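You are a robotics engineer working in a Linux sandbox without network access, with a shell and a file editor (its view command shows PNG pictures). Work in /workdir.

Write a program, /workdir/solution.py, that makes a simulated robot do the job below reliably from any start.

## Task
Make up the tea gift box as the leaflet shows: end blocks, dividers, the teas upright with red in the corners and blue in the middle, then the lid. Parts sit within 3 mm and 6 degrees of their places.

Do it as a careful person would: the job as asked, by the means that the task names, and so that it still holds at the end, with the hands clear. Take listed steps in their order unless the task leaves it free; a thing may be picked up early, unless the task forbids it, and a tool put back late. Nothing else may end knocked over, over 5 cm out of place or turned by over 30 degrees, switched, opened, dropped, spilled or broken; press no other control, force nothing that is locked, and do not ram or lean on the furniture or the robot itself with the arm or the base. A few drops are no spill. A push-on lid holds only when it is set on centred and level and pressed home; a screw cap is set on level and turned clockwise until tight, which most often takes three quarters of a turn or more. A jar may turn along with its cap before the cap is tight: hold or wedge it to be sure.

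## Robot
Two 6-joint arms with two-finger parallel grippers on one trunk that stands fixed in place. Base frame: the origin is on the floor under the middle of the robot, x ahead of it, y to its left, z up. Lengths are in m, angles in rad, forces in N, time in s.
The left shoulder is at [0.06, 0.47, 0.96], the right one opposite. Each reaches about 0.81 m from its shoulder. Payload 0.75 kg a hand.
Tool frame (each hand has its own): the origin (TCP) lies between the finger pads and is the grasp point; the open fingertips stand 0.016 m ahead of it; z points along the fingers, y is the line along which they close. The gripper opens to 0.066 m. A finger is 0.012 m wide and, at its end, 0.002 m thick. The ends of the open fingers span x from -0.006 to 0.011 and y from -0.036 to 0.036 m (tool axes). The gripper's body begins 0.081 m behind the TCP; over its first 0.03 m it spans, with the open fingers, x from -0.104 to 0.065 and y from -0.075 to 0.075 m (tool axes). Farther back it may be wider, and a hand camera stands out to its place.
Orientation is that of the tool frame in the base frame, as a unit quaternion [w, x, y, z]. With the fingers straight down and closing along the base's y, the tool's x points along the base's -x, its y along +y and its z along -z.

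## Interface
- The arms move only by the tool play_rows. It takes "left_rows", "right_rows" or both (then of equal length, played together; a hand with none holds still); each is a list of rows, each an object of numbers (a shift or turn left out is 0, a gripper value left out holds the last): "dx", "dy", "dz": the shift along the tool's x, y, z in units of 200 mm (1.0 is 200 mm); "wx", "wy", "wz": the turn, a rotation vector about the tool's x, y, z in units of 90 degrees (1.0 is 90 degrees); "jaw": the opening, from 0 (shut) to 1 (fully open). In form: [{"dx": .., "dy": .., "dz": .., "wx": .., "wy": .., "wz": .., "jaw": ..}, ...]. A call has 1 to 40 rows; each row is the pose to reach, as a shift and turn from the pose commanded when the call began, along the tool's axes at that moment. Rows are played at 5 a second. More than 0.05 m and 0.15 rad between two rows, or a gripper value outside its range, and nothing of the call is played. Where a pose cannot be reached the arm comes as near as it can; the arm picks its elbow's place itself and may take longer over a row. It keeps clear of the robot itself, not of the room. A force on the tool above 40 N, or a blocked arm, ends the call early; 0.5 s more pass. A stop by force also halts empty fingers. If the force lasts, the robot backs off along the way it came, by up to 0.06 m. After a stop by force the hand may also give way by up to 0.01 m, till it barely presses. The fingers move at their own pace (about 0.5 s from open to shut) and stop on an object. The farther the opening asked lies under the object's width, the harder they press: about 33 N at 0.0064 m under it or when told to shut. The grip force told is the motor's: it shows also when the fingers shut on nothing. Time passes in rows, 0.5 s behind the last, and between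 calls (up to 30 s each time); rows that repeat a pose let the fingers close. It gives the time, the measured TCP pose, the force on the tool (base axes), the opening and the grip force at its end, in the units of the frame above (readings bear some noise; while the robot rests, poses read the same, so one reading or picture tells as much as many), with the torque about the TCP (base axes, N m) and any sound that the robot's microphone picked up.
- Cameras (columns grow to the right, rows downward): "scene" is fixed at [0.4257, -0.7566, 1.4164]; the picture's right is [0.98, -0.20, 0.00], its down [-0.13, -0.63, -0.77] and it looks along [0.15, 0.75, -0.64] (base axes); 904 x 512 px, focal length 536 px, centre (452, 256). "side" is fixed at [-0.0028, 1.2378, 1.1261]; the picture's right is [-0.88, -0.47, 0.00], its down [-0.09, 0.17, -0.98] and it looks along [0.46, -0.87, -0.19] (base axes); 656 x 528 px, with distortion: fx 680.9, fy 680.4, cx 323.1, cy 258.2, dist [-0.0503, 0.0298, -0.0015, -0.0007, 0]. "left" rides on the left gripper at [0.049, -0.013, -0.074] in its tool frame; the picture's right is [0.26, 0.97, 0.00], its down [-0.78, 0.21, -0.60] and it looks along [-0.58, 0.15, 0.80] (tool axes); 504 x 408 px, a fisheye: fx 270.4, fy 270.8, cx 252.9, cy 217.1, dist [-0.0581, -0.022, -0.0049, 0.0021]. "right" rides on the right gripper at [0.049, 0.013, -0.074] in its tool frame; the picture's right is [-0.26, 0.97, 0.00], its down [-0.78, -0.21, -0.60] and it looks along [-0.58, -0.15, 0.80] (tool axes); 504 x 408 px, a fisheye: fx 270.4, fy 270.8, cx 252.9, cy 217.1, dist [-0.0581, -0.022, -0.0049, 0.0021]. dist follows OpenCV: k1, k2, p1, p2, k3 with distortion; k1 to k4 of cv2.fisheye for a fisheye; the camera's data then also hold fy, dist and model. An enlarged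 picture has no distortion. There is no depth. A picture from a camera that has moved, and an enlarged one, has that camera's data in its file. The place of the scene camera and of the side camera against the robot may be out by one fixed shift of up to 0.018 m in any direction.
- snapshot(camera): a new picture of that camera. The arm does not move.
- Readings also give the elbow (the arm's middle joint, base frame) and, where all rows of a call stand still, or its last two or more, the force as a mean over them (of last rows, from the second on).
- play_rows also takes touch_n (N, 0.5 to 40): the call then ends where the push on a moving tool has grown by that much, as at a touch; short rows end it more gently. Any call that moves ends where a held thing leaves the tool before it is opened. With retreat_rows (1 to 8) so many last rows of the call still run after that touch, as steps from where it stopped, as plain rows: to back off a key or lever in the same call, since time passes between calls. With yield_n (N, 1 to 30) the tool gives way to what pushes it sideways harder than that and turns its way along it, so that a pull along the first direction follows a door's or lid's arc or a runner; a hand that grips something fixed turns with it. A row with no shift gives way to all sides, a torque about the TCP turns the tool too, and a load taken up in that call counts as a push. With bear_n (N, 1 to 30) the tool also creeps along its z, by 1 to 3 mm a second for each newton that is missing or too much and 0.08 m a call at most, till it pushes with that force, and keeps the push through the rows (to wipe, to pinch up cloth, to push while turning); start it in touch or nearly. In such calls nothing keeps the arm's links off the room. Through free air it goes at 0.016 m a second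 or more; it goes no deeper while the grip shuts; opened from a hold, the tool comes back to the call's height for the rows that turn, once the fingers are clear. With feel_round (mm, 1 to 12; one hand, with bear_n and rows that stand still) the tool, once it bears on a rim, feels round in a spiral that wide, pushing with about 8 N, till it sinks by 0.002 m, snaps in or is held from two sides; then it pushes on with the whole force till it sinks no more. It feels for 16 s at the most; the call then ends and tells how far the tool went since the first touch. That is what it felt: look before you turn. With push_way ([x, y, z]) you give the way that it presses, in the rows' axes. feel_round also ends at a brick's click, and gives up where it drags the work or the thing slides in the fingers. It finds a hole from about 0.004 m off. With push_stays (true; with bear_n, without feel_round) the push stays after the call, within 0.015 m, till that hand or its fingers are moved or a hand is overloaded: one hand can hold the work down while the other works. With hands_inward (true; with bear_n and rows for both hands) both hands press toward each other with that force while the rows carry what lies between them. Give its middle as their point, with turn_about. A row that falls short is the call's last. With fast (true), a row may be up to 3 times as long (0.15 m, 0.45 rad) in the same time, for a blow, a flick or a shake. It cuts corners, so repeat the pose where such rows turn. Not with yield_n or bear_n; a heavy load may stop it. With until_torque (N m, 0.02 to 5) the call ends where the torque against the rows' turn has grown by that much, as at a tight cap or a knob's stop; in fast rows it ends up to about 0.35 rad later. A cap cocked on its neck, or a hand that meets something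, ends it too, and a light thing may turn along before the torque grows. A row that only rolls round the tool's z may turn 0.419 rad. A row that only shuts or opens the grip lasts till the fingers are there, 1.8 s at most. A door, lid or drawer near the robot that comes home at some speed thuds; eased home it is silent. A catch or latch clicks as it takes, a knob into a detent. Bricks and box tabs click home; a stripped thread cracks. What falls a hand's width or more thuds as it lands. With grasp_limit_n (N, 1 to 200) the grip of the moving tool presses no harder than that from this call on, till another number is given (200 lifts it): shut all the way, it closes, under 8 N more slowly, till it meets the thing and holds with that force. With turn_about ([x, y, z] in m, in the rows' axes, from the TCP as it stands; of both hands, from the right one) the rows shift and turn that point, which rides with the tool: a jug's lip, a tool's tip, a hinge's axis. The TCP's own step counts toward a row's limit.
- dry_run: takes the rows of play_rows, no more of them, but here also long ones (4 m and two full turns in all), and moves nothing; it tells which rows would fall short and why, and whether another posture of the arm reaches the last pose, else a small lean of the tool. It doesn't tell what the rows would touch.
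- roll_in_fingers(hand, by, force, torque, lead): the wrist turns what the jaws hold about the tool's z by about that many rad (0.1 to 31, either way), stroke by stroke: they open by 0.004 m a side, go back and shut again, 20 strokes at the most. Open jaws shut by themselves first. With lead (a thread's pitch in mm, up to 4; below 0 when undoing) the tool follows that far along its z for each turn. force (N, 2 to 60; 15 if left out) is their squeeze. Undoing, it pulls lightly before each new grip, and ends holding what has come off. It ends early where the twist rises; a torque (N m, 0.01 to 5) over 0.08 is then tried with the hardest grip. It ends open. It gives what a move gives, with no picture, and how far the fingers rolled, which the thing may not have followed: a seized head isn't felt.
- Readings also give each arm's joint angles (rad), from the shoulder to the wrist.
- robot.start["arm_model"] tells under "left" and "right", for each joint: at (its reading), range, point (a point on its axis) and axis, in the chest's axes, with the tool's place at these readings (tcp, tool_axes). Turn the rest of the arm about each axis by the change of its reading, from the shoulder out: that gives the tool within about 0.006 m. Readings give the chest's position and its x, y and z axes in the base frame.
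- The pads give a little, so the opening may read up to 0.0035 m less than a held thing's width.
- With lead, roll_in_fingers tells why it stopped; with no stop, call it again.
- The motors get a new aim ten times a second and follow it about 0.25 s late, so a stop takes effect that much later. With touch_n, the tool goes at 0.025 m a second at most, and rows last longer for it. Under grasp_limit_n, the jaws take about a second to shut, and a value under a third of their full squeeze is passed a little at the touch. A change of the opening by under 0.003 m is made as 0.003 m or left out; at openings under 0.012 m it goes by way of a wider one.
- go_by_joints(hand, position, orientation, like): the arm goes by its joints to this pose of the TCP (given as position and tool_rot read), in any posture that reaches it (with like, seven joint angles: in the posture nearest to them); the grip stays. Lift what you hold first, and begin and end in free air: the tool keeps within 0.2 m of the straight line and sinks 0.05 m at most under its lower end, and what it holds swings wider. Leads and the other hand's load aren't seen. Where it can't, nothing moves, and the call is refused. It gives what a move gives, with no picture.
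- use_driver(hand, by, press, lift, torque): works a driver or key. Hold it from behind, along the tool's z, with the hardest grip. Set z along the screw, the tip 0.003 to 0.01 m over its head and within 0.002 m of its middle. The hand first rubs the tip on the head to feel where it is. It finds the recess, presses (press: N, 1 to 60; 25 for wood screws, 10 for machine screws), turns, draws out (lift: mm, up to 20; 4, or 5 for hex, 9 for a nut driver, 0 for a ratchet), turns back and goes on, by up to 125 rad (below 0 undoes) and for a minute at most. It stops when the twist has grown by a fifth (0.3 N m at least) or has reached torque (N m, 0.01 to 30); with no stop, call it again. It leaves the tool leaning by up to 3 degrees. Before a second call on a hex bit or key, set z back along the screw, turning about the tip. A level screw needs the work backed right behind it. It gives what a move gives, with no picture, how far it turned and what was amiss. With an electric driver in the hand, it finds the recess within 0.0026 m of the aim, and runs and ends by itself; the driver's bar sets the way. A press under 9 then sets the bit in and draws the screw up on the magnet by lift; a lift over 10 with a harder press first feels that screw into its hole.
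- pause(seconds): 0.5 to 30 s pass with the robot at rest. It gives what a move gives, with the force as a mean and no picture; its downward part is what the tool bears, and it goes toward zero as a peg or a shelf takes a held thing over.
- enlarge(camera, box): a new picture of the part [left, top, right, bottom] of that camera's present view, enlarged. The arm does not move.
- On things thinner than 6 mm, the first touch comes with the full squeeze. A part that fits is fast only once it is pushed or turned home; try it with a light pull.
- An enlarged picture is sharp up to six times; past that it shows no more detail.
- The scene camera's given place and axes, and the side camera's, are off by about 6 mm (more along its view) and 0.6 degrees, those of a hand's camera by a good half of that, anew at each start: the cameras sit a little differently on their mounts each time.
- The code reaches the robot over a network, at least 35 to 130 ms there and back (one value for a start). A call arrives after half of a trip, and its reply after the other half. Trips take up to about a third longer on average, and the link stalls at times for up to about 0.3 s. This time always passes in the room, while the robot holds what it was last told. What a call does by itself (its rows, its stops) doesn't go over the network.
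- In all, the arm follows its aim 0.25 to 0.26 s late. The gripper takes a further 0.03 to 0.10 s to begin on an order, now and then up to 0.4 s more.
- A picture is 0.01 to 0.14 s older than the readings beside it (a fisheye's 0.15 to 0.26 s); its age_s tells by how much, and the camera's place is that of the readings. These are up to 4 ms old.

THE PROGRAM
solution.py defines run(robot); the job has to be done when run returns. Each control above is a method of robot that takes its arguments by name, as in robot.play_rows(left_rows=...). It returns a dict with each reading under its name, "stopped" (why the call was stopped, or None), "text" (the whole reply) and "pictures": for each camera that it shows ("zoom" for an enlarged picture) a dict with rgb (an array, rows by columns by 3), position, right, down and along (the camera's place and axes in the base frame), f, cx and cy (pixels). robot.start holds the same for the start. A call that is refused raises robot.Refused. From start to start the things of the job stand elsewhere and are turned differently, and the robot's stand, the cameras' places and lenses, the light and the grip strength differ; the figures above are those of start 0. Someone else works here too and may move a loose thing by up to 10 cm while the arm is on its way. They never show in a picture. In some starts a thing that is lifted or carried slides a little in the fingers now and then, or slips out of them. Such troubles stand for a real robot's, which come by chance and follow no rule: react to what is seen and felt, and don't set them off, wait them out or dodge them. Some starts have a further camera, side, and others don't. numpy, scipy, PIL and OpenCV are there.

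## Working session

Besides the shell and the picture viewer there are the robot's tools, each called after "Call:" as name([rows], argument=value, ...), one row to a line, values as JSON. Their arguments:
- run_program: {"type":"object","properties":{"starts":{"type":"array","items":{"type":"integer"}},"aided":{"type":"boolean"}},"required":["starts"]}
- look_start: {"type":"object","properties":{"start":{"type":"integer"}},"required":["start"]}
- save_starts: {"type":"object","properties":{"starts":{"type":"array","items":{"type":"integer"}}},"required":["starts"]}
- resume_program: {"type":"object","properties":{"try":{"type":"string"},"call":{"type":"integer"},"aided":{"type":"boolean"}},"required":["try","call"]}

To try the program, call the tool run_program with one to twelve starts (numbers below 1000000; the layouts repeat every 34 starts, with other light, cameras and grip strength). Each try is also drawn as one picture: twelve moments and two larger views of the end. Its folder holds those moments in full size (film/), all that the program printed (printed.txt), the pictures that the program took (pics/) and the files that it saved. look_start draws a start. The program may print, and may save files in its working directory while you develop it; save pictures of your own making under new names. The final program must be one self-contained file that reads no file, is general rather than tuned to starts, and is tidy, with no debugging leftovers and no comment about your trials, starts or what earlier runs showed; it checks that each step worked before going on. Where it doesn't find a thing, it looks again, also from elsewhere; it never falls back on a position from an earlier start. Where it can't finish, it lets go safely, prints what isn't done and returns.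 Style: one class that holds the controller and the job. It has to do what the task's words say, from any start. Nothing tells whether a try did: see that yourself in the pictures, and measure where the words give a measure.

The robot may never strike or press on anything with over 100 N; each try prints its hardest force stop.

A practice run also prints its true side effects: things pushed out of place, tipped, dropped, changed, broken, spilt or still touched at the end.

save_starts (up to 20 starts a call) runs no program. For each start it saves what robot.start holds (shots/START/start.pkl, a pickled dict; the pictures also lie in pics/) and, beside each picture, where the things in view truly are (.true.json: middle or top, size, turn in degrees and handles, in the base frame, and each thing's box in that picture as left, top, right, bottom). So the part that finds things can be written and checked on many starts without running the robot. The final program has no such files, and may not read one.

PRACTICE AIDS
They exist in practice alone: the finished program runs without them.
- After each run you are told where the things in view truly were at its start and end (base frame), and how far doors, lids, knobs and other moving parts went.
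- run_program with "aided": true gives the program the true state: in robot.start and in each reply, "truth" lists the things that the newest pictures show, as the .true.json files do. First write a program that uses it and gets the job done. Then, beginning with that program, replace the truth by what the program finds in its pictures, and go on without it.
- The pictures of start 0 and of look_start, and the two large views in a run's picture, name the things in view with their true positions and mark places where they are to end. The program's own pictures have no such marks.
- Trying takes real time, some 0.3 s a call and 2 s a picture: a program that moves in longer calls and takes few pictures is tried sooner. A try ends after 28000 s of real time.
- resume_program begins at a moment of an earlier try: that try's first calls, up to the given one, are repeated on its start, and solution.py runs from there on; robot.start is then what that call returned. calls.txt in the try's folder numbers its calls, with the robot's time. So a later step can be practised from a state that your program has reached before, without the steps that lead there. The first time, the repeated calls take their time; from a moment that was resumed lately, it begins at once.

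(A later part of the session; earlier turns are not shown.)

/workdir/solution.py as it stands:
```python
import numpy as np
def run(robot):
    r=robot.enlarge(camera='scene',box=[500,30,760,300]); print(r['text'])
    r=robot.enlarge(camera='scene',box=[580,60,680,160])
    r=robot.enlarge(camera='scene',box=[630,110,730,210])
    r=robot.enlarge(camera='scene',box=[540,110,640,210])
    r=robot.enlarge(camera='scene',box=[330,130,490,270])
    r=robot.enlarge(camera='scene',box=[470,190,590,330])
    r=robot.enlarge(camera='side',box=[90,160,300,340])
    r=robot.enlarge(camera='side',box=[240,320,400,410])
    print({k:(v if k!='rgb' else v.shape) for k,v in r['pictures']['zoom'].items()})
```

View /workdir/v/a.png

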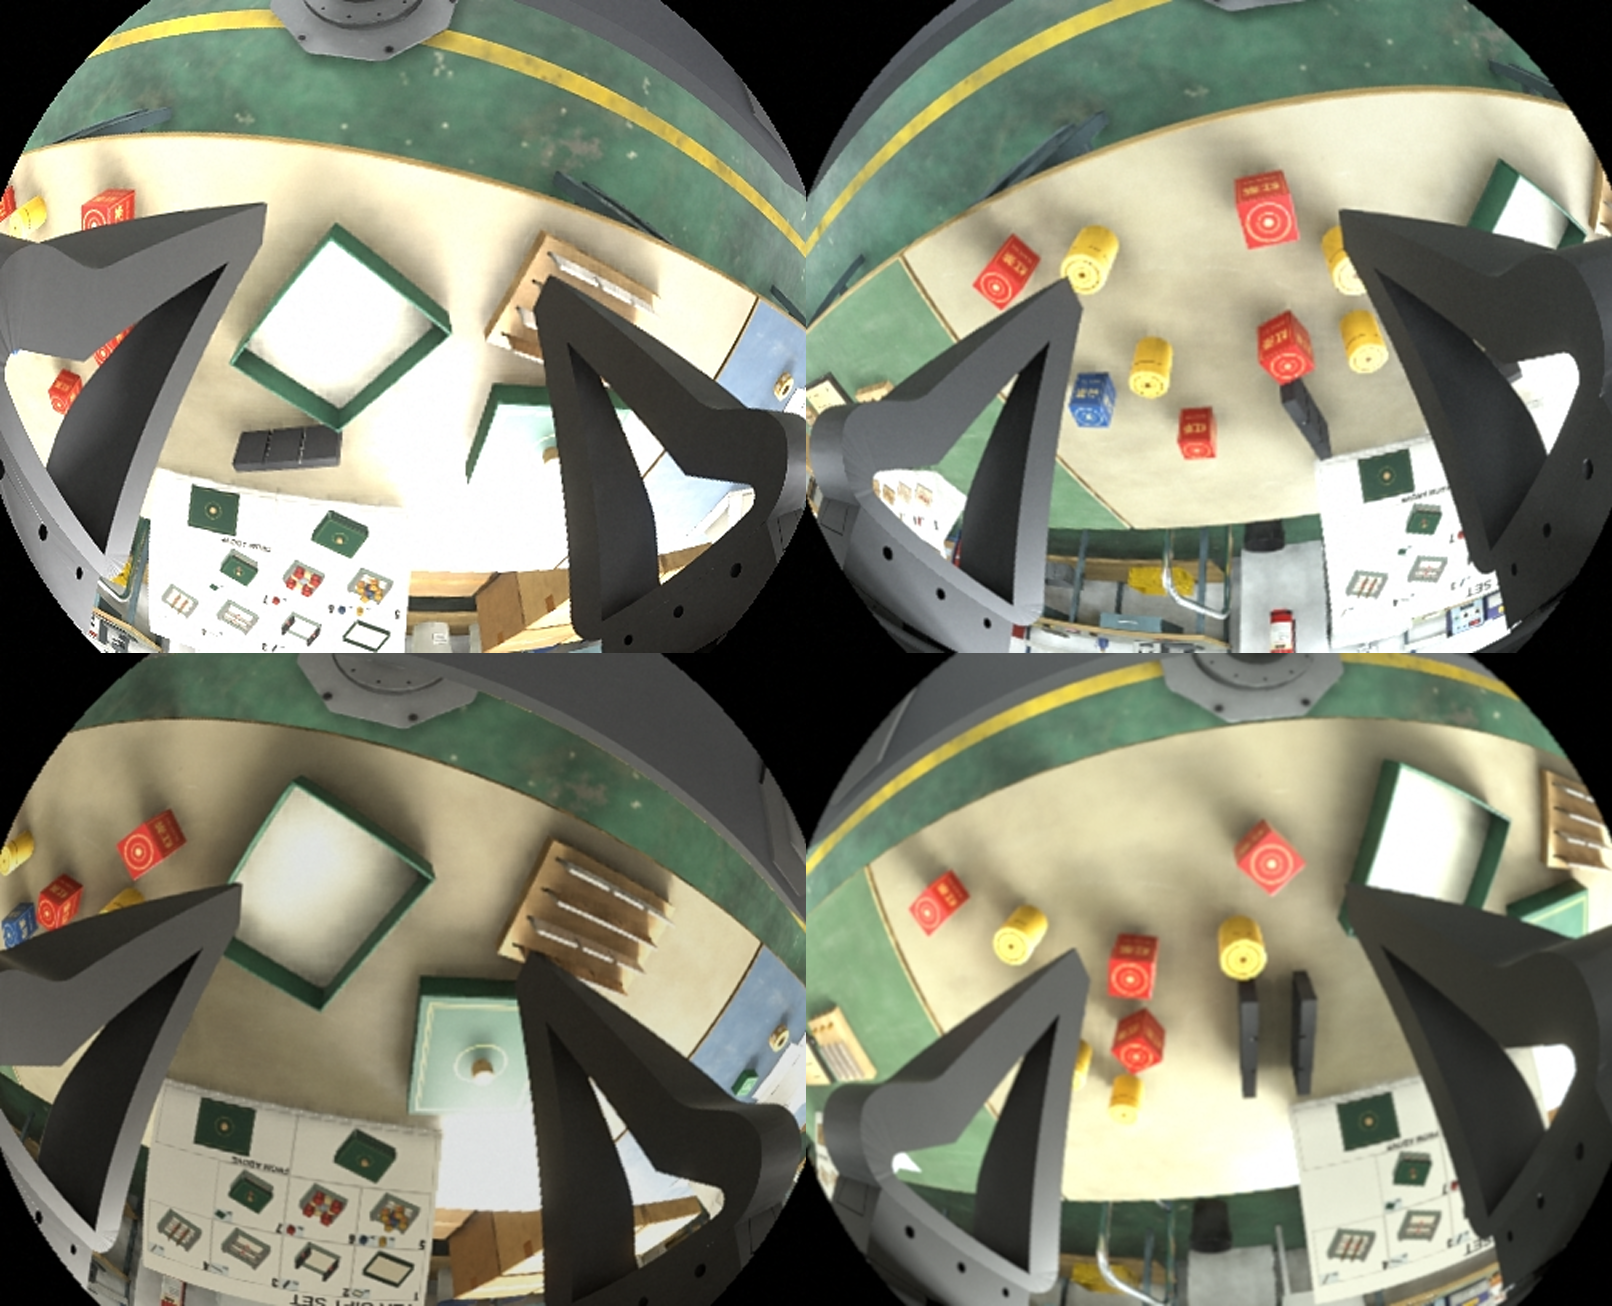

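View /workdir/v/b.png

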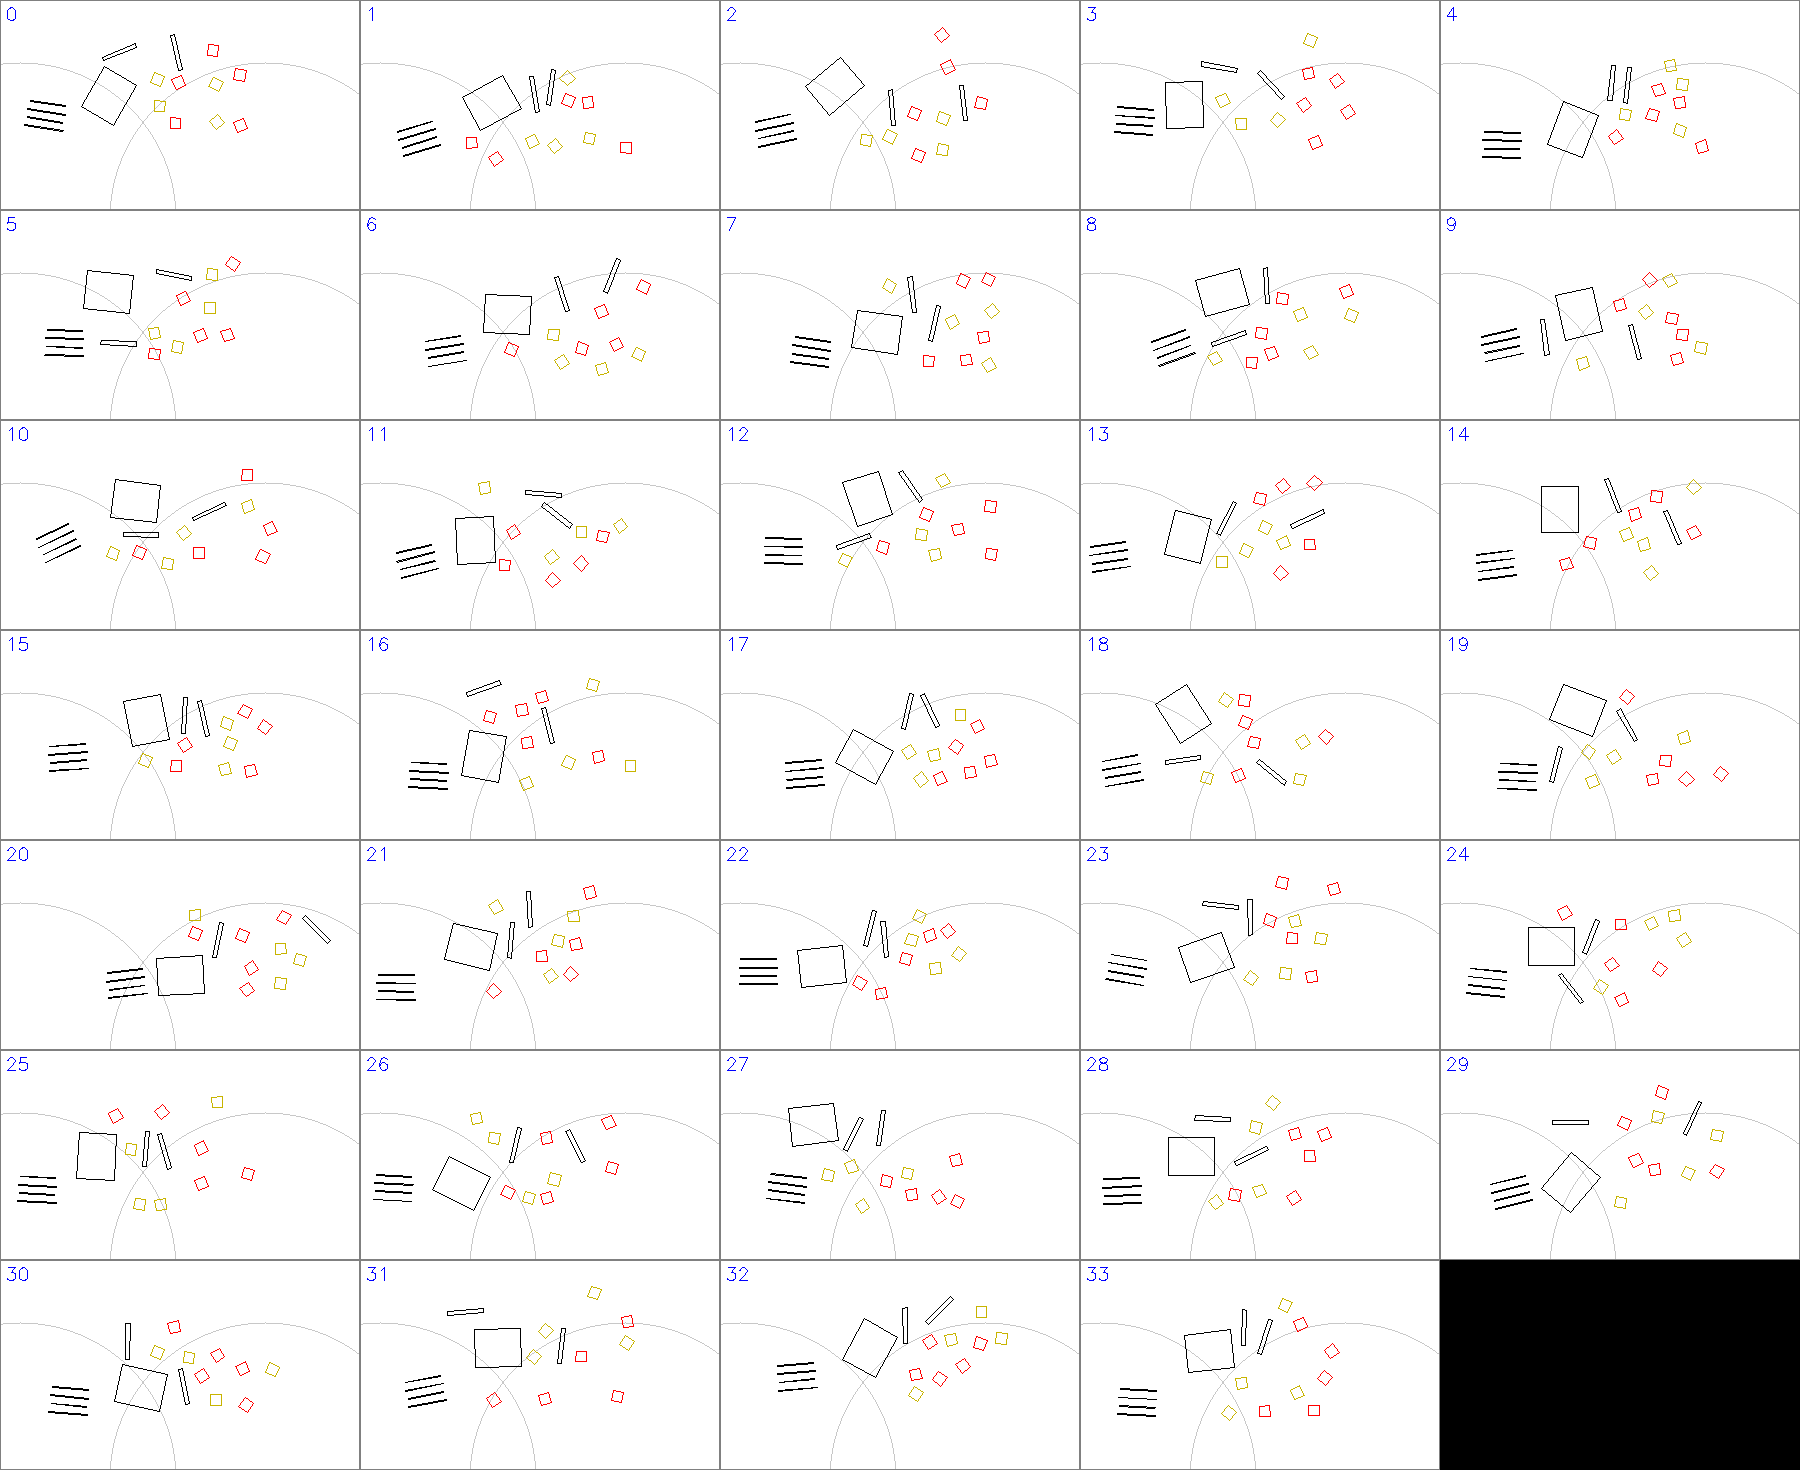

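```bash
cd /workdir; mkdir -p src; cat > src/kin0.py <<'E'
import numpy as np, time, pickle, math
from scipy.spatial.transform import Rotation as Rot

def rv(v): return Rot.from_rotvec(v).as_matrix()
def logr(R): return Rot.from_matrix(R).as_rotvec()
def pose(R=None,p=(0,0,0)):
    T=np.eye(4)
    if R is not None: T[:3,:3]=R
    T[:3,3]=p
    return T
def inv(T): return pose(T[:3,:3].T,-T[:3,:3].T@T[:3,3])
def quat(q): return Rot.from_quat([q[1],q[2],q[3],q[0]]).as_matrix()
def Rx(a): c,s=math.cos(a),math.sin(a); return np.array([[1,0,0],[0,c,-s],[0,s,c]])
def Ry(a): c,s=math.cos(a),math.sin(a); return np.array([[c,0,s],[0,1,0],[-s,0,c]])
def Rz(a): c,s=math.cos(a),math.sin(a); return np.array([[c,-s,0],[s,c,0],[0,0,1]])
UP=math.hypot(.3,.06); BEND=math.atan2(.06,.3); FORE=.3; HAND=.1997
IDX=[0,1,3,4,5,6]
def sgn(h): return 1 if h=='right' else -1
def shoulder(h): return np.array([.06,-.47*sgn(h),.96])
def fk(h,q):
    s=sgn(h); R=Rz(s*q[0])
    p=shoulder(h)+R@Ry(q[1]+BEND)@[0,0,UP]
    R=R@Ry(q[1]+q[2]); p=p+R[:,2]*FORE
    R=R@Rz(s*q[3])@Ry(q[4])@Rz(s*q[5])
    return pose(R,p+R[:,2]*HAND)
def ik(h,T):
    s=sgn(h); w=T[:3,3]-T[:3,2]*HAND-shoulder(h)
    a=math.atan2(w[1],w[0]); r=math.hypot(w[0],w[1]); d=math.hypot(r,w[2])
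    c=(d*d-UP*UP-FORE*FORE)/(2*UP*FORE)
    if abs(c)>1: return None
    e=math.acos(c)
    u=math.atan2(r,w[2])-math.atan2(FORE*math.sin(e),UP+FORE*c)
    q1=u-BEND; q2=e+BEND
    M=(Rz(a)@Ry(q1+q2)).T@T[:3,:3]
    q4=math.acos(np.clip(M[2,2],-1,1)); q3=math.atan2(M[1,2],M[0,2]); q5=math.atan2(M[2,1],-M[2,0])
    return np.array([s*a,q1,q2,s*q3,q4,s*q5])
def tool(p,yaw,tilt=0.):
    return pose(Rz(yaw)@Ry(math.pi-tilt),p)
def row(T0,T,jaw=None):
    D=inv(T0)@T; w=logr(D[:3,:3])/(math.pi/2); d=D[:3,3]/.2
    r=dict(dx=float(d[0]),dy=float(d[1]),dz=float(d[2]),wx=float(w[0]),wy=float(w[1]),wz=float(w[2]))
    if jaw is not None: r['jaw']=float(jaw)
    return r
def lerp(A,B,t):
    return pose(A[:3,:3]@rv(t*logr(A[:3,:3].T@B[:3,:3])),A[:3,3]+t*(B[:3,3]-A[:3,3]))
class X:
    def __init__(s,robot):
        s.robot=robot; s.r=robot.start; s.log=[]
        s.cmd={h:s.T(h) for h in('left','right')}
    def T(s,h): return pose(quat(s.r[h+'_tool_rot']),s.r[h+'_position'])
    def q(s,h): return np.array(s.r[h+'_joint angles'])[IDX]
    def call(s,name,tag=None,**k):
        t=time.time(); r=getattr(s.robot,name)(**k); dt=time.time()-t
        if 'left_position' in r: s.r=r
        e={a:b for a,b in r.items() if a!='pictures'}
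        e.update(name=name,tag=tag,args=k,dt=dt,cmd={h:c.copy() for h,c in s.cmd.items()},pics=list(r.get('pictures',{})))
        if name in('snapshot','enlarge'): e['pictures']={c:dict(p) for c,p in r['pictures'].items()}
        s.log.append(e); return r
    def go(s,h,T,step=.03,ang=.12,jaw=None,hold=0,tag=None,**k):
        A=s.cmd[h]; n=max(1,int(np.ceil(max(np.linalg.norm(T[:3,3]-A[:3,3])/step,np.linalg.norm(logr(A[:3,:3].T@T[:3,:3]))/ang))))
        rows=[row(A,lerp(A,T,(i+1)/n),jaw) for i in range(n)]; rows+=[rows[-1]]*hold
        s.cmd[h]=T.copy()
        return s.call('play_rows',tag=tag,**{h+'_rows':rows},**k)
    def save(s): pickle.dump(s.log,open('log.pkl','wb'))
E
cat > t_k.py <<'E'
exec(open('src/kin0.py').read())
for i in range(6):
    s=pickle.load(open(f'shots/{i}/start.pkl','rb'))
    for h in('left','right'):
        m=s['arm_model'][h]; q=np.array(m['at'])[IDX]; T=fk(h,q)
        print(np.round(T[:3,3]-m['tcp']-[0,0,.96],4),np.round(logr(T[:3,:3].T@np.array(m['tool_axes']).T),4),np.round(ik(h,T)-q,5), np.round(T[:3,3]-s[h+'_position'],4))
E
python3 t_k.py
cat src/kin0.py > solution.py; cat >> solution.py <<'E'
def run(robot):
    import os; print(os.getcwd(), os.listdir('.'), type(robot), [a for a in dir(robot) if not a.startswith('_')])
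    x=X(robot); h='left'
    np.set_printoptions(precision=4,suppress=True,linewidth=200)
    def rep(t):
        T=x.T(h); print(t,'t=%.2f dt=%.2f'%(x.r['time'],x.log[-1]['dt']),x.log[-1]['pics'],'dp',(T[:3,3]-x.cmd[h][:3,3])*1e3,'dq',(x.q(h)-ik(h,x.cmd[h]))*1e3,x.r[h+'_ft_force'],x.r['stopped'])
    r=x.call('pause',seconds=0.5); rep('pause'); print(r['text'])
    T=tool([.45,.25,.93],-.5)
    r=x.go(h,T); rep('go'); print(r['text'])
    x.call('pause',seconds=1); rep('pause')
    x.call('pause',seconds=3); rep('pause')
    q=ik(h,T)
    for j in range(6):
        for d in (.004,.008,.012,.02,.04,.036,.032,.028,.024,.02,.01,0):
            q2=q.copy(); q2[j]+=d
            x.go(h,fk(h,q2)); rep('j%d %.3f'%(j,d))
    r=x.call('snapshot',camera='left'); print(r['text'],x.log[-1]['dt'])
    r=x.call('enlarge',camera='left',box=[150,100,350,260]); print(r['text'],x.log[-1]['dt'],{k:v for k,v in r['pictures']['zoom'].items() if k!='rgb'})
    r=x.call('enlarge',camera='left',box=[0,0,504,408]); print(r['text'],x.log[-1]['dt'],{k:v for k,v in r['pictures']['zoom'].items() if k!='rgb'})
    r=x.call('enlarge',camera='left',box=[50,200,150,280]); print(r['text'],x.log[-1]['dt'],{k:v for k,v in r['pictures']['zoom'].items() if k!='rgb'})
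    r=x.call('snapshot',camera='scene'); print(r['text'],x.log[-1]['dt'])
    x.save()
E
```

```text
[ 0.0002 -0.0004 -0.0001] [ 0.0001 -0.0008 -0.0007] [ 0. -0.  0.  0.  0.  0.] [ 0.0002 -0.0001 -0.0002]
[ 0.0003  0.0003 -0.    ] [ 0.     -0.0007  0.0006] [-0.  0.  0. -0. -0. -0.] [0.0003 0.0005 0.0001]
[ 0.0002 -0.0003  0.0001] [-0.0002 -0.0007 -0.0008] [-0.  0.  0. -0.  0.  0.] [ 0.     -0.0003  0.0002]
[ 0.0002 -0.0003 -0.0001] [ 0.     -0.0007  0.0008] [ 0.  0. -0. -0.  0.  0.] [ 0.0005 -0.0001 -0.0001]
[ 0.0003 -0.0003 -0.    ] [-0.0002 -0.0007 -0.0008] [ 0. -0. -0.  0.  0.  0.] [ 0.0002 -0.0001  0.0001]
[ 0.0002  0.0004 -0.0001] [-0.     -0.0007  0.0009] [ 0. -0. -0.  0.  0.  0.] [ 0.0005  0.0005 -0.0001]
[ 0.0002 -0.0004 -0.0001] [-0.     -0.0008 -0.0007] [-0.  0.  0.  0. -0. -0.] [ 0.0002 -0.0002 -0.0002]
[ 0.0003  0.0003 -0.0001] [-0.0001 -0.0008  0.0008] [ 0. -0. -0. -0.  0.  0.] [ 0.0005  0.0005 -0.0001]
[ 0.0001 -0.0003 -0.0001] [ 0.0001 -0.0008 -0.0009] [ 0. -0.  0.  0. -0.  0.] [ 0.0002 -0.0003 -0.0002]
[ 0.0002  0.0003 -0.    ] [ 0.0001 -0.0008  0.0008] [ 0. -0.  0. -0. -0.  0.] [ 0.0002  0.0002 -0.    ]
[ 0.0002 -0.0004 -0.0001] [-0.0001 -0.0008 -0.0009] [-0. -0.  0.  0.  0. -0.] [ 0.0004 -0.0004 -0.0002]
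[ 0.0002 -0.0003 -0.0002] [ 0.     -0.0008  0.0008] [ 0.  0.  0.  0. -0.  0.] [ 0.0006 -0.0002 -0.0002]
```

Call:
run_program(starts=[0])

```text
start 0: the program ran to its end; ended at 62 s after 81 calls; force stops 0; side effects: none; picture: runs/004_start0/film.png
truly, at the start (base frame, m): tea gift box middle [0.53, 0.131, 0.76], turned -30.0 degrees; grooved end block middle [0.699, 0.091, 0.768], turned 22.0 degrees; grooved end block middle [0.699, -0.129, 0.768], turned -76.0 degrees; long divider middle [0.407, 0.381, 0.768], turned -99.0 degrees; cross divider middle [0.438, 0.376, 0.768], turned -99.0 degrees; long divider middle [0.47, 0.371, 0.768], turned -99.0 degrees; cross divider middle [0.502, 0.366, 0.768], turned -99.0 degrees; little tea carton middle [0.416, -0.375, 0.766], turned -68.0 degrees; tea tube middle [0.593, -0.057, 0.766], turned 158.0 degrees; little tea carton middle [0.705, -0.269, 0.766], turned 84.0 degrees; tea tube middle [0.491, -0.064, 0.766], turned -93.0 degrees; little tea carton middle [0.612, -0.373, 0.766], turned -101.0 degrees; tea tube middle [0.575, -0.281, 0.766], turned 64.0 degrees; little tea carton middle [0.426, -0.125, 0.766], turned 89.0 degrees; tea tube middle [0.431, -0.284, 0.766], turned 129.0 degrees; little tea carton middle [0.582, -0.138, 0.766], turned -157.0 degrees
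truly, at the end (base frame, m): tea gift box middle [0.53, 0.131, 0.76], turned -30.0 degrees; grooved end block middle [0.699, 0.091, 0.768], turned 22.0 degrees; grooved end block middle [0.699, -0.129, 0.768], turned -76.0 degrees; long divider middle [0.407, 0.381, 0.768], turned -99.0 degrees; cross divider middle [0.438, 0.376, 0.768], turned -99.0 degrees; long divider middle [0.47, 0.371, 0.768], turned -99.0 degrees; cross divider middle [0.502, 0.366, 0.768], turned -99.0 degrees; little tea carton middle [0.416, -0.375, 0.766], turned -68.0 degrees; tea tube middle [0.593, -0.057, 0.766], turned 158.0 degrees; little tea carton middle [0.705, -0.269, 0.766], turned 84.0 degrees; tea tube middle [0.491, -0.064, 0.766], turned -93.0 degrees; little tea carton middle [0.612, -0.373, 0.766], turned -101.0 degrees; tea tube middle [0.575, -0.281, 0.766], turned 64.0 degrees; little tea carton middle [0.426, -0.125, 0.766], turned 89.0 degrees; tea tube middle [0.431, -0.284, 0.766], turned 129.0 degrees; little tea carton middle [0.582, -0.138, 0.766], turned -157.0 degrees
06  10.859  -1.5978  7.     10.1462 -3.606 ] [1.4, -1.8, -0.5] None
j5 0.004 t=53.90 dt=0.52 [] dp [-2.   0.7 -4.4] dq [-2.606  10.859  -1.5978  7.      8.1462 -7.606 ] [1.7, -1.1, -0.3] None
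j5 0.008 t=54.60 dt=0.49 [] dp [-0.7 -0.1 -4.3] dq [-2.606  10.859  -1.5978  7.      1.1462 -4.606 ] [8.0, -4.1, 0.0] None
j5 0.012 t=55.40 dt=0.51 [] dp [-0.7 -0.1 -4.3] dq [-2.606  10.859   0.4022  7.      1.1462 -8.606 ] [2.3, -1.1, -0.8] None
j5 0.020 t=56.10 dt=0.73 [] dp [-0.7 -0.1 -4.2] dq [-2.606   8.859   0.4022  7.      1.1462 -7.606 ] [3.4, -1.8, -0.8] None
j5 0.040 t=56.90 dt=0.53 [] dp [-0.7 -0.1 -4.1] dq [-2.606   8.859   0.4022  7.      1.1462 -8.606 ] [3.7, -2.0, -1.1] None
j5 0.036 t=57.60 dt=0.50 [] dp [-0.7 -0.1 -4.1] dq [-2.606   8.859   0.4022  7.      1.1462 -4.606 ] [2.7, -1.2, -0.7] None
j5 0.032 t=58.30 dt=0.51 [] dp [-0.7 -0.1 -4. ] dq [-2.606   8.859   0.4022  7.      1.1462 -0.606 ] [3.7, -1.9, -0.9] None
j5 0.028 t=59.10 dt=0.50 [] dp [-0.7 -0.1 -4. ] dq [-2.606   8.859   0.4022  7.      1.1462 -1.606 ] [3.0, -2.1, -0.8] None
j5 0.024 t=59.80 dt=0.51 [] dp [-0.7 -0.2 -3.9] dq [-2.606   8.859   0.4022  7.      1.1462  0.394 ] [3.4, -1.9, -0.5] None
j5 0.020 t=60.60 dt=0.48 [] dp [-0.7 -0.2 -3.9] dq [-2.606   8.859   0.4022  7.      1.1462 -0.606 ] [3.6, -2.7, -1.7] None
j5 0.010 t=61.30 dt=0.71 [] dp [-0.6 -0.2 -3.8] dq [-2.606   8.859   0.4022  7.      1.1462  4.394 ] [4.2, -3.7, 0.6] None
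j5 0.000 t=62.10 dt=0.51 [] dp [-0.6 -0.2 -3.8] dq [-2.606   8.859   0.4022  7.      1.1462  0.394 ] [4.1, -2.7, 0.6] None
taken 0.7290327548980713
2.18 times; it has an f, cx and cy of its own 0.548170804977417 {'position': array([0.4007, 0.2621, 1.0008]), 'right': array([ 0.2342,  0.9722, -0.0028]), 'down': array([ 0.7868, -0.1878,  0.5879]), 'along': array([ 0.5711, -0.1399, -0.8088]), 'f': 589.0, 'cx': 260.1, 'cy': 349.6, 'age_s': 0.236}
0.43 times; it has an f, cx and cy of its own 0.5782992839813232 {'position': array([0.4007, 0.2621, 1.0008]), 'right': array([ 0.2342,  0.9722, -0.0029]), 'down': array([ 0.7868, -0.1878,  0.588 ]), 'along': array([ 0.5711, -0.1399, -0.8088]), 'f': 117.5, 'cx': 251.8, 'cy': 251.8, 'age_s': 0.243}
2.93 times; it has an f, cx and cy of its own 0.48891615867614746 {'position': array([0.4007, 0.2621, 1.0008]), 'right': array([ 0.2342,  0.9722, -0.0029]), 'down': array([ 0.7868, -0.1878,  0.588 ]), 'along': array([ 0.5712, -0.1399, -0.8088]), 'f': 792.4, 'cx': 824.6, 'cy': 157.7, 'age_s': 0.227}
taken 0.5955305099487305
```

```bash
cd /workdir; ls runs/004_start0 runs/004_start0/pics; cut -c1-220 runs/004_start0/printed.txt | head -130; python3 -c "
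import cv2,glob,numpy as np
fs=sorted(glob.glob('runs/004_start0/pics/*.png'))[4:8]
print(fs)
ims=[cv2.resize(cv2.imread(f),None,fx=1.5,fy=1.5) for f in fs]
cv2.imwrite('v/a.png',np.vstack([np.hstack(ims[:2]),np.hstack(ims[2:4])]))
"
```

```text
runs/004_start0:
calls.txt
film
film.png
log.pkl
pics
printed.txt
solution.py

runs/004_start0/pics:
000_left.json
000_left.png
000_right.json
000_right.png
000_scene.json
000_scene.png
000_side.json
000_side.png
088_left.json
088_left.png
089_zoom.json
089_zoom.png
090_zoom.json
090_zoom.png
091_zoom.json
091_zoom.png
092_scene.json
092_scene.png
/workdir/runs/004_start0 ['.link', 'solution.py', 'printed.txt', 'pics'] <class '__main__.Robot'> ['Refused', 'start']
pause t=1.10 dt=0.68 [] dp [0.2 0.4 0. ] dq [-0.34    0.3012 -0.2052 -0.4263  1.394  -0.3456] [1.1, 0.4, 0.6] None
time: 1.1
left_position: [0.3233, 0.1435, 1.0375]
left_tool_rot: [-0.003, 0.003, 1.0, 0.008]
left_ft_force: [1.1, 0.4, 0.6]
left_mean force: [0.39, -0.06, 1.08]
left_torque: [-0.04, 0.14, -0.05]
left_opening: 0.0659
left_grip_force: 0.1
left_joint angles: [0.894, 0.216, 0.0, 1.365, -0.003, 1.578, 0.888]
left_elbow: [0.1369, 0.3739, 1.2399]
right_position: [0.3223, -0.1418, 1.0146]
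right_tool_rot: [-0.004, -0.002, 1.0, -0.005]
right_ft_force: [0.1, 0.5, 1.3]
right_mean force: [0.01, 0.27, 0.77]
right_torque: [-0.1, 0.04, 0.02]
right_opening: 0.0659
right_grip_force: 0.0
right_joint angles: [0.895, 0.222, 0.0, 1.433, 0.002, 1.501, 0.89]
right_elbow: [0.138, -0.373, 1.2399]
chest position: [-0.0001, 0.0001, 0.9601]
chest axes: [[1.0, 0.0, 0.0], [0.0, 1.0, 0.0], [0.0, 0.0, 1.0]]
go t=3.00 dt=1.32 [] dp [-1.3  0.3  3.7] dq [ -2.606  -10.141    1.4022   7.       1.1462   2.394 ] [0.3, -0.3, 3.4] None
time: 3.0
left_position: [0.4487, 0.2503, 0.9337]
left_tool_rot: [0.003, 0.244, 0.97, -0.003]
left_ft_force: [0.3, -0.3, 3.4]
left_torque: [0.27, 0.17, 0.0]
left_opening: 0.0659
left_grip_force: 0.1
left_joint angles: [0.511, 0.349, 0.0, 1.518, 0.007, 1.267, 0.016]
left_elbow: [0.1979, 0.3922, 1.221]
right_position: [0.3224, -0.1419, 1.0145]
right_tool_rot: [-0.004, -0.002, 1.0, -0.005]
right_ft_force: [-0.7, 0.4, 1.0]
right_torque: [-0.07, 0.06, 0.01]
right_opening: 0.0659
right_grip_force: 0.0
right_joint angles: [0.895, 0.222, 0.0, 1.433, 0.002, 1.501, 0.89]
right_elbow: [0.138, -0.373, 1.2399]
left joints allow a turn about the tool's z of: [2.967, -2.967]
chest position: [-0.0001, 0.0001, 0.9601]
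chest axes: [[1.0, 0.0, 0.0], [0.0, 1.0, 0.0], [0.0, 0.0, 1.0]]
pause t=4.50 dt=0.96 [] dp [-1.3  0.1  3.2] dq [-2.606  -8.141   1.4022  7.      1.1462  0.394 ] [-1.5, 1.2, 4.3] None
pause t=8.10 dt=2.08 [] dp [-1.1  0.   3. ] dq [-2.606  -8.141   3.4022  7.      1.1462  0.394 ] [-2.5, 1.1, 3.1] None
j0 0.004 t=8.80 dt=0.74 [] dp [-0.4169  1.3582  2.9   ] dq [-4.606  -8.141   3.4022  7.      1.1462  0.394 ] [-4.4, 2.2, 1.5] None
j0 0.008 t=9.60 dt=0.52 [] dp [-0.3275  1.5129  1.4   ] dq [-6.606  -5.141   3.4022 10.      1.1462 -3.606 ] [-8.3, 5.5, 0.1] None
j0 0.012 t=10.30 dt=0.53 [] dp [-0.832  0.764  1.4  ] dq [-3.606  -5.141   1.4022  7.      1.1462 -3.606 ] [-4.5, 3.9, -0.5] None
j0 0.020 t=11.10 dt=0.53 [] dp [-0.4223  1.6555  1.3   ] dq [-6.606  -5.141   1.4022  7.      1.1462 -1.606 ] [-3.7, 1.2, 1.5] None
j0 0.040 t=11.80 dt=0.53 [] dp [-0.5904  0.8199  1.3   ] dq [-3.606  -3.141   1.4022  7.     -0.8538 -3.606 ] [0.6, -0.3, 2.9] None
j0 0.036 t=12.60 dt=0.53 [] dp [-1.529  -0.7056  1.2   ] dq [ 0.394  -3.141   1.4022  7.     -0.8538 -4.606 ] [-1.8, 1.2, 0.0] None
j0 0.032 t=13.30 dt=0.51 [] dp [-1.6615 -1.1348  1.1   ] dq [ 0.394  -3.141   1.4022  7.     -0.8538 -6.606 ] [-2.8, 1.1, 2.7] None
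j0 0.028 t=14.10 dt=0.68 [] dp [-0.9879 -1.0677  1.2   ] dq [-0.606  -3.141   1.4022  7.     -1.8538 -6.606 ] [2.8, -1.6, 2.7] None
j0 0.024 t=14.80 dt=0.54 [] dp [-1.9082 -0.7043  0.9   ] dq [-1.606  -3.141   3.4022 10.     -0.8538 -6.606 ] [-8.4, 3.8, -0.7] None
j0 0.020 t=15.50 dt=0.73 [] dp [-1.7223 -0.9445  1.1   ] dq [ 0.394  -3.141   1.4022  7.      1.1462 -1.606 ] [-6.0, 3.9, 0.6] None
j0 0.010 t=16.30 dt=0.50 [] dp [-1.3805 -0.7111  1.1   ] dq [ 0.394  -3.141   1.4022  7.     -0.8538 -3.606 ] [2.1, -1.4, 2.7] None
j0 0.000 t=17.00 dt=0.47 [] dp [-1.6 -1.6  0.9] dq [ 1.394  -3.141   1.4022  7.     -1.8538 -4.606 ] [1.5, -0.1, 3.2] None
j1 0.004 t=17.80 dt=0.48 [] dp [-1.1924 -1.3607  1.8908] dq [-0.606  -5.141   1.4022 10.     -1.8538 -6.606 ] [-7.7, 3.5, 0.9] None
j1 0.008 t=18.50 dt=0.46 [] dp [-1.0785 -1.325   3.2812] dq [-0.606  -7.141   1.4022 10.     -1.8538 -6.606 ] [-5.5, 2.3, 1.5] None
j1 0.012 t=19.30 dt=0.62 [] dp [-0.9584 -1.2927  3.971 ] dq [ -0.606  -10.141    1.4022  10.      -3.8538  -6.606 ] [-0.9, 0.4, 3.7] None
j1 0.020 t=20.00 dt=0.46 [] dp [-1.4995 -1.2388  2.4488] dq [-0.606  -7.141   3.4022 10.     -0.8538 -6.606 ] [-6.3, 3.2, -0.2] None
j1 0.040 t=20.80 dt=0.50 [] dp [-1.4431 -1.0654  2.1821] dq [-0.606  -6.141   3.4022 10.     -0.8538 -6.606 ] [-7.8, 3.2, 0.0] None
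j1 0.036 t=21.50 dt=0.47 [] dp [-2.3069 -0.6731 -0.4031] dq [-0.606  -1.141   1.4022 10.      3.1462 -6.606 ] [-12.7, 6.8, -1.5] None
j1 0.032 t=22.20 dt=0.48 [] dp [-2.0643 -0.7842 -2.0891] dq [-0.606   2.859   1.4022 10.      1.1462 -6.606 ] [2.1, -1.0, 0.0] None
j1 0.028 t=23.00 dt=0.47 [] dp [-2.2156 -0.6989 -3.8758] dq [-0.606   6.859   1.4022 10.      1.1462 -6.606 ] [-2.3, 1.2, -3.3] None
j1 0.024 t=23.70 dt=0.46 [] dp [-1.8606 -0.6171 -5.4631] dq [-0.606  10.859   1.4022 10.     -0.8538 -6.606 ] [9.3, -5.1, -1.4] None
j1 0.020 t=24.50 dt=0.62 [] dp [-1.8995 -0.5388 -7.1512] dq [-0.606  14.859   1.4022 10.     -0.8538 -6.606 ] [4.9, -1.9, -2.9] None
j1 0.010 t=25.20 dt=0.52 [] dp [ -2.1192   0.1416 -10.4239] dq [-0.606  23.859   1.4022  7.      1.1462 -6.606 ] [5.1, -3.6, -6.2] None
j1 0.000 t=26.00 dt=0.51 [] dp [-1.7 -0.2 -8.6] dq [-0.606  19.859   1.4022  7.      1.1462 -6.606 ] [9.2, -5.8, -3.3] None
j2 0.004 t=26.70 dt=0.50 [] dp [-0.4885 -0.9706 -6.7577] dq [-0.606  17.859  -2.5978  7.     -0.8538 -6.606 ] [11.8, -7.2, -2.3] None
j2 0.008 t=27.50 dt=0.50 [] dp [ 0.327  -1.4435 -5.82  ] dq [-0.606  17.859  -6.5978  7.     -0.8538 -6.606 ] [12.9, -8.3, -0.9] None
j2 0.012 t=28.20 dt=0.52 [] dp [-0.1535 -1.2185 -6.787 ] dq [-0.606  15.859  -1.5978  7.     -1.8538 -6.606 ] [11.4, -6.1, -2.2] None
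j2 0.020 t=28.90 dt=0.51 [] dp [-0.8028 -0.7753 -6.4351] dq [-0.606  15.859  -4.5978  7.      1.1462 -6.606 ] [14.2, -8.6, -1.2] None
j2 0.040 t=29.70 dt=0.71 [] dp [ 0.7921 -2.3058 -4.5885] dq [-0.606  15.859  -8.5978 10.     -0.8538 -6.606 ] [10.7, -6.5, -0.8] None
j2 0.036 t=30.40 dt=0.52 [] dp [-0.3546 -1.3153 -5.6882] dq [-2.606  15.859  -4.5978 10.      1.1462 -8.606 ] [11.0, -6.3, -1.9] None
j2 0.032 t=31.20 dt=0.51 [] dp [-1.4975 -0.6271 -6.6928] dq [-2.606  15.859  -0.5978 10.      1.1462 -8.606 ] [4.5, -2.2, -3.5] None
j2 0.028 t=31.90 dt=0.52 [] dp [-2.5365 -0.041  -7.6022] dq [-2.606  15.859   3.4022 10.      1.1462 -3.606 ] [0.0, 0.0, -6.2] None
j2 0.024 t=32.70 dt=0.48 [] dp [-3.2716  0.3429 -7.6163] dq [-2.606  14.859   4.4022 10.      3.1462 -3.606 ] [-3.1, 2.4, -5.6] None
j2 0.020 t=33.40 dt=0.47 [] dp [-3.6028  1.3247 -8.4351] dq [-2.606  14.859   8.4022  7.      3.1462 -1.606 ] [2.8, -0.9, -3.7] None
j2 0.010 t=34.20 dt=0.49 [] dp [-2.9637  0.7693 -7.8529] dq [-2.606  14.859   5.4022  9.      3.1462 -1.606 ] [-2.8, 1.4, -5.8] None
j2 0.000 t=34.90 dt=0.66 [] dp [-3.7  1.2 -8.4] dq [-2.606  14.859   7.4022  9.      3.1462 -1.606 ] [-2.2, 0.4, -5.4] None
j3 0.004 t=35.70 dt=0.49 [] dp [-3.126   1.7639 -8.1015] dq [-2.606  14.859   7.4022  5.      3.1462 -1.606 ] [-0.9, 1.0, -5.0] None
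j3 0.008 t=36.40 dt=0.49 [] dp [-2.9529  1.6282 -7.9058] dq [-2.606  14.859   5.4022  4.      3.1462 -1.606 ] [-2.4, 0.9, -4.8] None
j3 0.012 t=37.20 dt=0.49 [] dp [-2.5805  1.5929 -7.6131] dq [-2.606  14.859   5.4022  4.      3.1462 -1.606 ] [-2.0, 1.8, -4.2] None
j3 0.020 t=37.90 dt=0.49 [] dp [-2.2383  1.8236 -7.4363] dq [-2.606  14.859   5.4022  1.      3.1462 -1.606 ] [-2.9, 1.3, -4.2] None
j3 0.040 t=38.70 dt=0.50 [] dp [-2.1972  0.8571 -7.2453] dq [-2.606  12.859   5.4022  5.      1.1462 -1.606 ] [-4.0, 3.5, -5.7] None
j3 0.036 t=39.50 dt=0.55 [] dp [-2.4638  0.0897 -7.0177] dq [-2.606  12.859   3.4022  9.      1.1462 -1.606 ] [1.7, -0.9, -2.7] None
j3 0.032 t=40.20 dt=0.67 [] dp [-2.7311 -0.5774 -6.793 ] dq [-2.606  12.859   3.4022 13.      1.1462 -1.606 ] [-0.2, 0.3, -2.9] None
j3 0.028 t=41.00 dt=0.49 [] dp [-2.0993  0.0559 -6.6712] dq [-2.606  12.859   3.4022  9.      1.1462 -1.606 ] [0.3, -0.7, -1.9] None
j3 0.024 t=41.70 dt=0.51 [] dp [-2.3684 -0.6105 -6.5523] dq [-2.606  12.859   3.4022 13.      1.1462 -1.606 ] [1.7, -1.4, -2.1] None
j3 0.020 t=42.50 dt=0.51 [] dp [-2.1383  0.3236 -6.2363] dq [-2.606  12.859   3.4022  8.      1.1462 -1.606 ] [1.3, -0.4, -2.9] None
j3 0.010 t=43.20 dt=0.52 [] dp [-1.9666 -0.0395 -6.1091] dq [-2.606  12.859   3.4022  9.      1.1462 -3.606 ] [-0.5, -0.4, -3.4] None
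j3 0.000 t=44.00 dt=0.51 [] dp [-2.4 -0.4 -6.2] dq [-2.606  12.859   1.4022 10.      1.1462 -3.606 ] [0.0, -0.5, -2.9] None
j4 0.004 t=44.70 dt=0.49 [] dp [-1.6043 -0.7925 -6.1016] dq [-2.606  12.859   1.4022 10.     -2.8538 -3.606 ] [8.3, -4.8, -0.9] None
j4 0.008 t=45.50 dt=0.70 [] dp [-1.2085 -0.9849 -6.0064] dq [-2.606  12.859   1.4022 10.     -4.8538 -3.606 ] [3.6, -2.0, -2.6] None
j4 0.012 t=46.20 dt=0.49 [] dp [-0.5128 -1.3774 -5.9144] dq [-2.606  10.859   1.4022 10.     -8.8538 -3.606 ] [9.2, -4.9, -1.2] None
j4 0.020 t=47.00 dt=0.47 [] dp [-1.1215 -0.0622 -5.5399] dq [-2.606  10.859   1.4022  7.     -2.8538 -3.606 ] [1.4, -0.8, -4.3] None
j4 0.040 t=47.70 dt=0.48 [] dp [-0.9445 -0.1236 -5.4597] dq [-2.606  10.859   1.4022  7.     -1.8538 -3.606 ] [1.1, 0.1, -3.0] None
j4 0.036 t=48.50 dt=0.48 [] dp [-2.0397  0.4686 -5.3294] dq [-2.606  10.859   1.4022  7.      4.1462 -3.606 ] [-3.5, 2.2, -3.8] None
j4 0.032 t=49.20 dt=0.48 [] dp [-2.535   0.7608 -5.1022] dq [-2.606  10.859   1.4022  7.      8.1462 -3.606 ] [-1.1, 0.9, -2.1] None
j4 0.028 t=50.10 dt=0.60 [] dp [-2.4305  0.7531 -4.4783] dq [-2.606  10.859   0.4022  7.     10.1462 -3.606 ] [-1.5, 2.1, -2.2] None
j4 0.024 t=50.90 dt=0.72 [] dp [-2.026   0.4454 -4.3575] dq [-2.606  10.859   0.4022  7.      7.1462 -3.606 ] [0.5, 0.5, -1.5] None
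j4 0.020 t=51.60 dt=0.52 [] dp [-1.8215  0.2378 -4.3399] dq [-2.606  10.859   0.4022  7.      6.1462 -3.606 ] [3.0, -1.6, -0.1] None
j4 0.010 t=52.40 dt=0.49 [] dp [-2.2607  0.5188 -4.41  ] dq [-2.606  10.859   0.4022  7.      9.1462 -3.606 ] [1.8, -0.5, 0.4] None
j4 0.000 t=53.10 dt=0.50 [] dp [-2.3  0.8 -4.5] dq [-2.606  10.859  -1.5978  7.     10.1462 -3.606 ] [1.4, -1.8, -0.5] None
j5 0.004 t=53.90 dt=0.52 [] dp [-2.   0.7 -4.4] dq [-2.606  10.859  -1.5978  7.      8.1462 -7.606 ] [1.7, -1.1, -0.3] None
j5 0.008 t=54.60 dt=0.49 [] dp [-0.7 -0.1 -4.3] dq [-2.606  10.859  -1.5978  7.      1.1462 -4.606 ] [8.0, -4.1, 0.0] None
j5 0.012 t=55.40 dt=0.51 [] dp [-0.7 -0.1 -4.3] dq [-2.606  10.859   0.4022  7.      1.1462 -8.606 ] [2.3, -1.1, -0.8] None
j5 0.020 t=56.10 dt=0.73 [] dp [-0.7 -0.1 -4.2] dq [-2.606   8.859   0.4022  7.      1.1462 -7.606 ] [3.4, -1.8, -0.8] None
j5 0.040 t=56.90 dt=0.53 [] dp [-0.7 -0.1 -4.1] dq [-2.606   8.859   0.4022  7.      1.1462 -8.606 ] [3.7, -2.0, -1.1] None
j5 0.036 t=57.60 dt=0.50 [] dp [-0.7 -0.1 -4.1] dq [-2.606   8.859   0.4022  7.      1.1462 -4.606 ] [2.7, -1.2, -0.7] None
j5 0.032 t=58.30 dt=0.51 [] dp [-0.7 -0.1 -4. ] dq [-2.606   8.859   0.4022  7.      1.1462 -0.606 ] [3.7, -1.9, -0.9] None
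j5 0.028 t=59.10 dt=0.50 [] dp [-0.7 -0.1 -4. ] dq [-2.606   8.859   0.4022  7.      1.1462 -1.606 ] [3.0, -2.1, -0.8] None
j5 0.024 t=59.80 dt=0.51 [] dp [-0.7 -0.2 -3.9] dq [-2.606   8.859   0.4022  7.      1.1462  0.394 ] [3.4, -1.9, -0.5] None
j5 0.020 t=60.60 dt=0.48 [] dp [-0.7 -0.2 -3.9] dq [-2.606   8.859   0.4022  7.      1.1462 -0.606 ] [3.6, -2.7, -1.7] None
j5 0.010 t=61.30 dt=0.71 [] dp [-0.6 -0.2 -3.8] dq [-2.606   8.859   0.4022  7.      1.1462  4.394 ] [4.2, -3.7, 0.6] None
j5 0.000 t=62.10 dt=0.51 [] dp [-0.6 -0.2 -3.8] dq [-2.606   8.859   0.4022  7.      1.1462  0.394 ] [4.1, -2.7, 0.6] None
taken 0.7290327548980713
2.18 times; it has an f, cx and cy of its own 0.548170804977417 {'position': array([0.4007, 0.2621, 1.0008]), 'right': array([ 0.2342,  0.9722, -0.0028]), 'down': array([ 0.7868, -0.1878,  0.5879]), 'along': array([ 0.57
0.43 times; it has an f, cx and cy of its own 0.5782992839813232 {'position': array([0.4007, 0.2621, 1.0008]), 'right': array([ 0.2342,  0.9722, -0.0029]), 'down': array([ 0.7868, -0.1878,  0.588 ]), 'along': array([ 0.5
2.93 times; it has an f, cx and cy of its own 0.48891615867614746 {'position': array([0.4007, 0.2621, 1.0008]), 'right': array([ 0.2342,  0.9722, -0.0029]), 'down': array([ 0.7868, -0.1878,  0.588 ]), 'along': array([ 0.
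taken 0.5955305099487305
['runs/004_start0/pics/088_left.png', 'runs/004_start0/pics/089_zoom.png', 'runs/004_start0/pics/090_zoom.png', 'runs/004_start0/pics/091_zoom.png']Traceback (most recent call last):
  File "<string>", line 6, in <module>
    cv2.imwrite('v/a.png',np.vstack([np.hstack(ims[:2]),np.hstack(ims[2:4])]))
                                     ~~~~~~~~~^^^^^^^^^
    return _nx.concatenate(arrs, 1, dtype=dtype, casting=casting)
           ~~~~~~~~~~~~~~~^^^^^^^^^^^^^^^^^^^^^^^^^^^^^^^^^^^^^^^
ValueError: all the input array dimensions except for the concatenation axis must match exactly, but along dimension 0, the array at index 0 has size 612 and the array at index 1 has size 756
```

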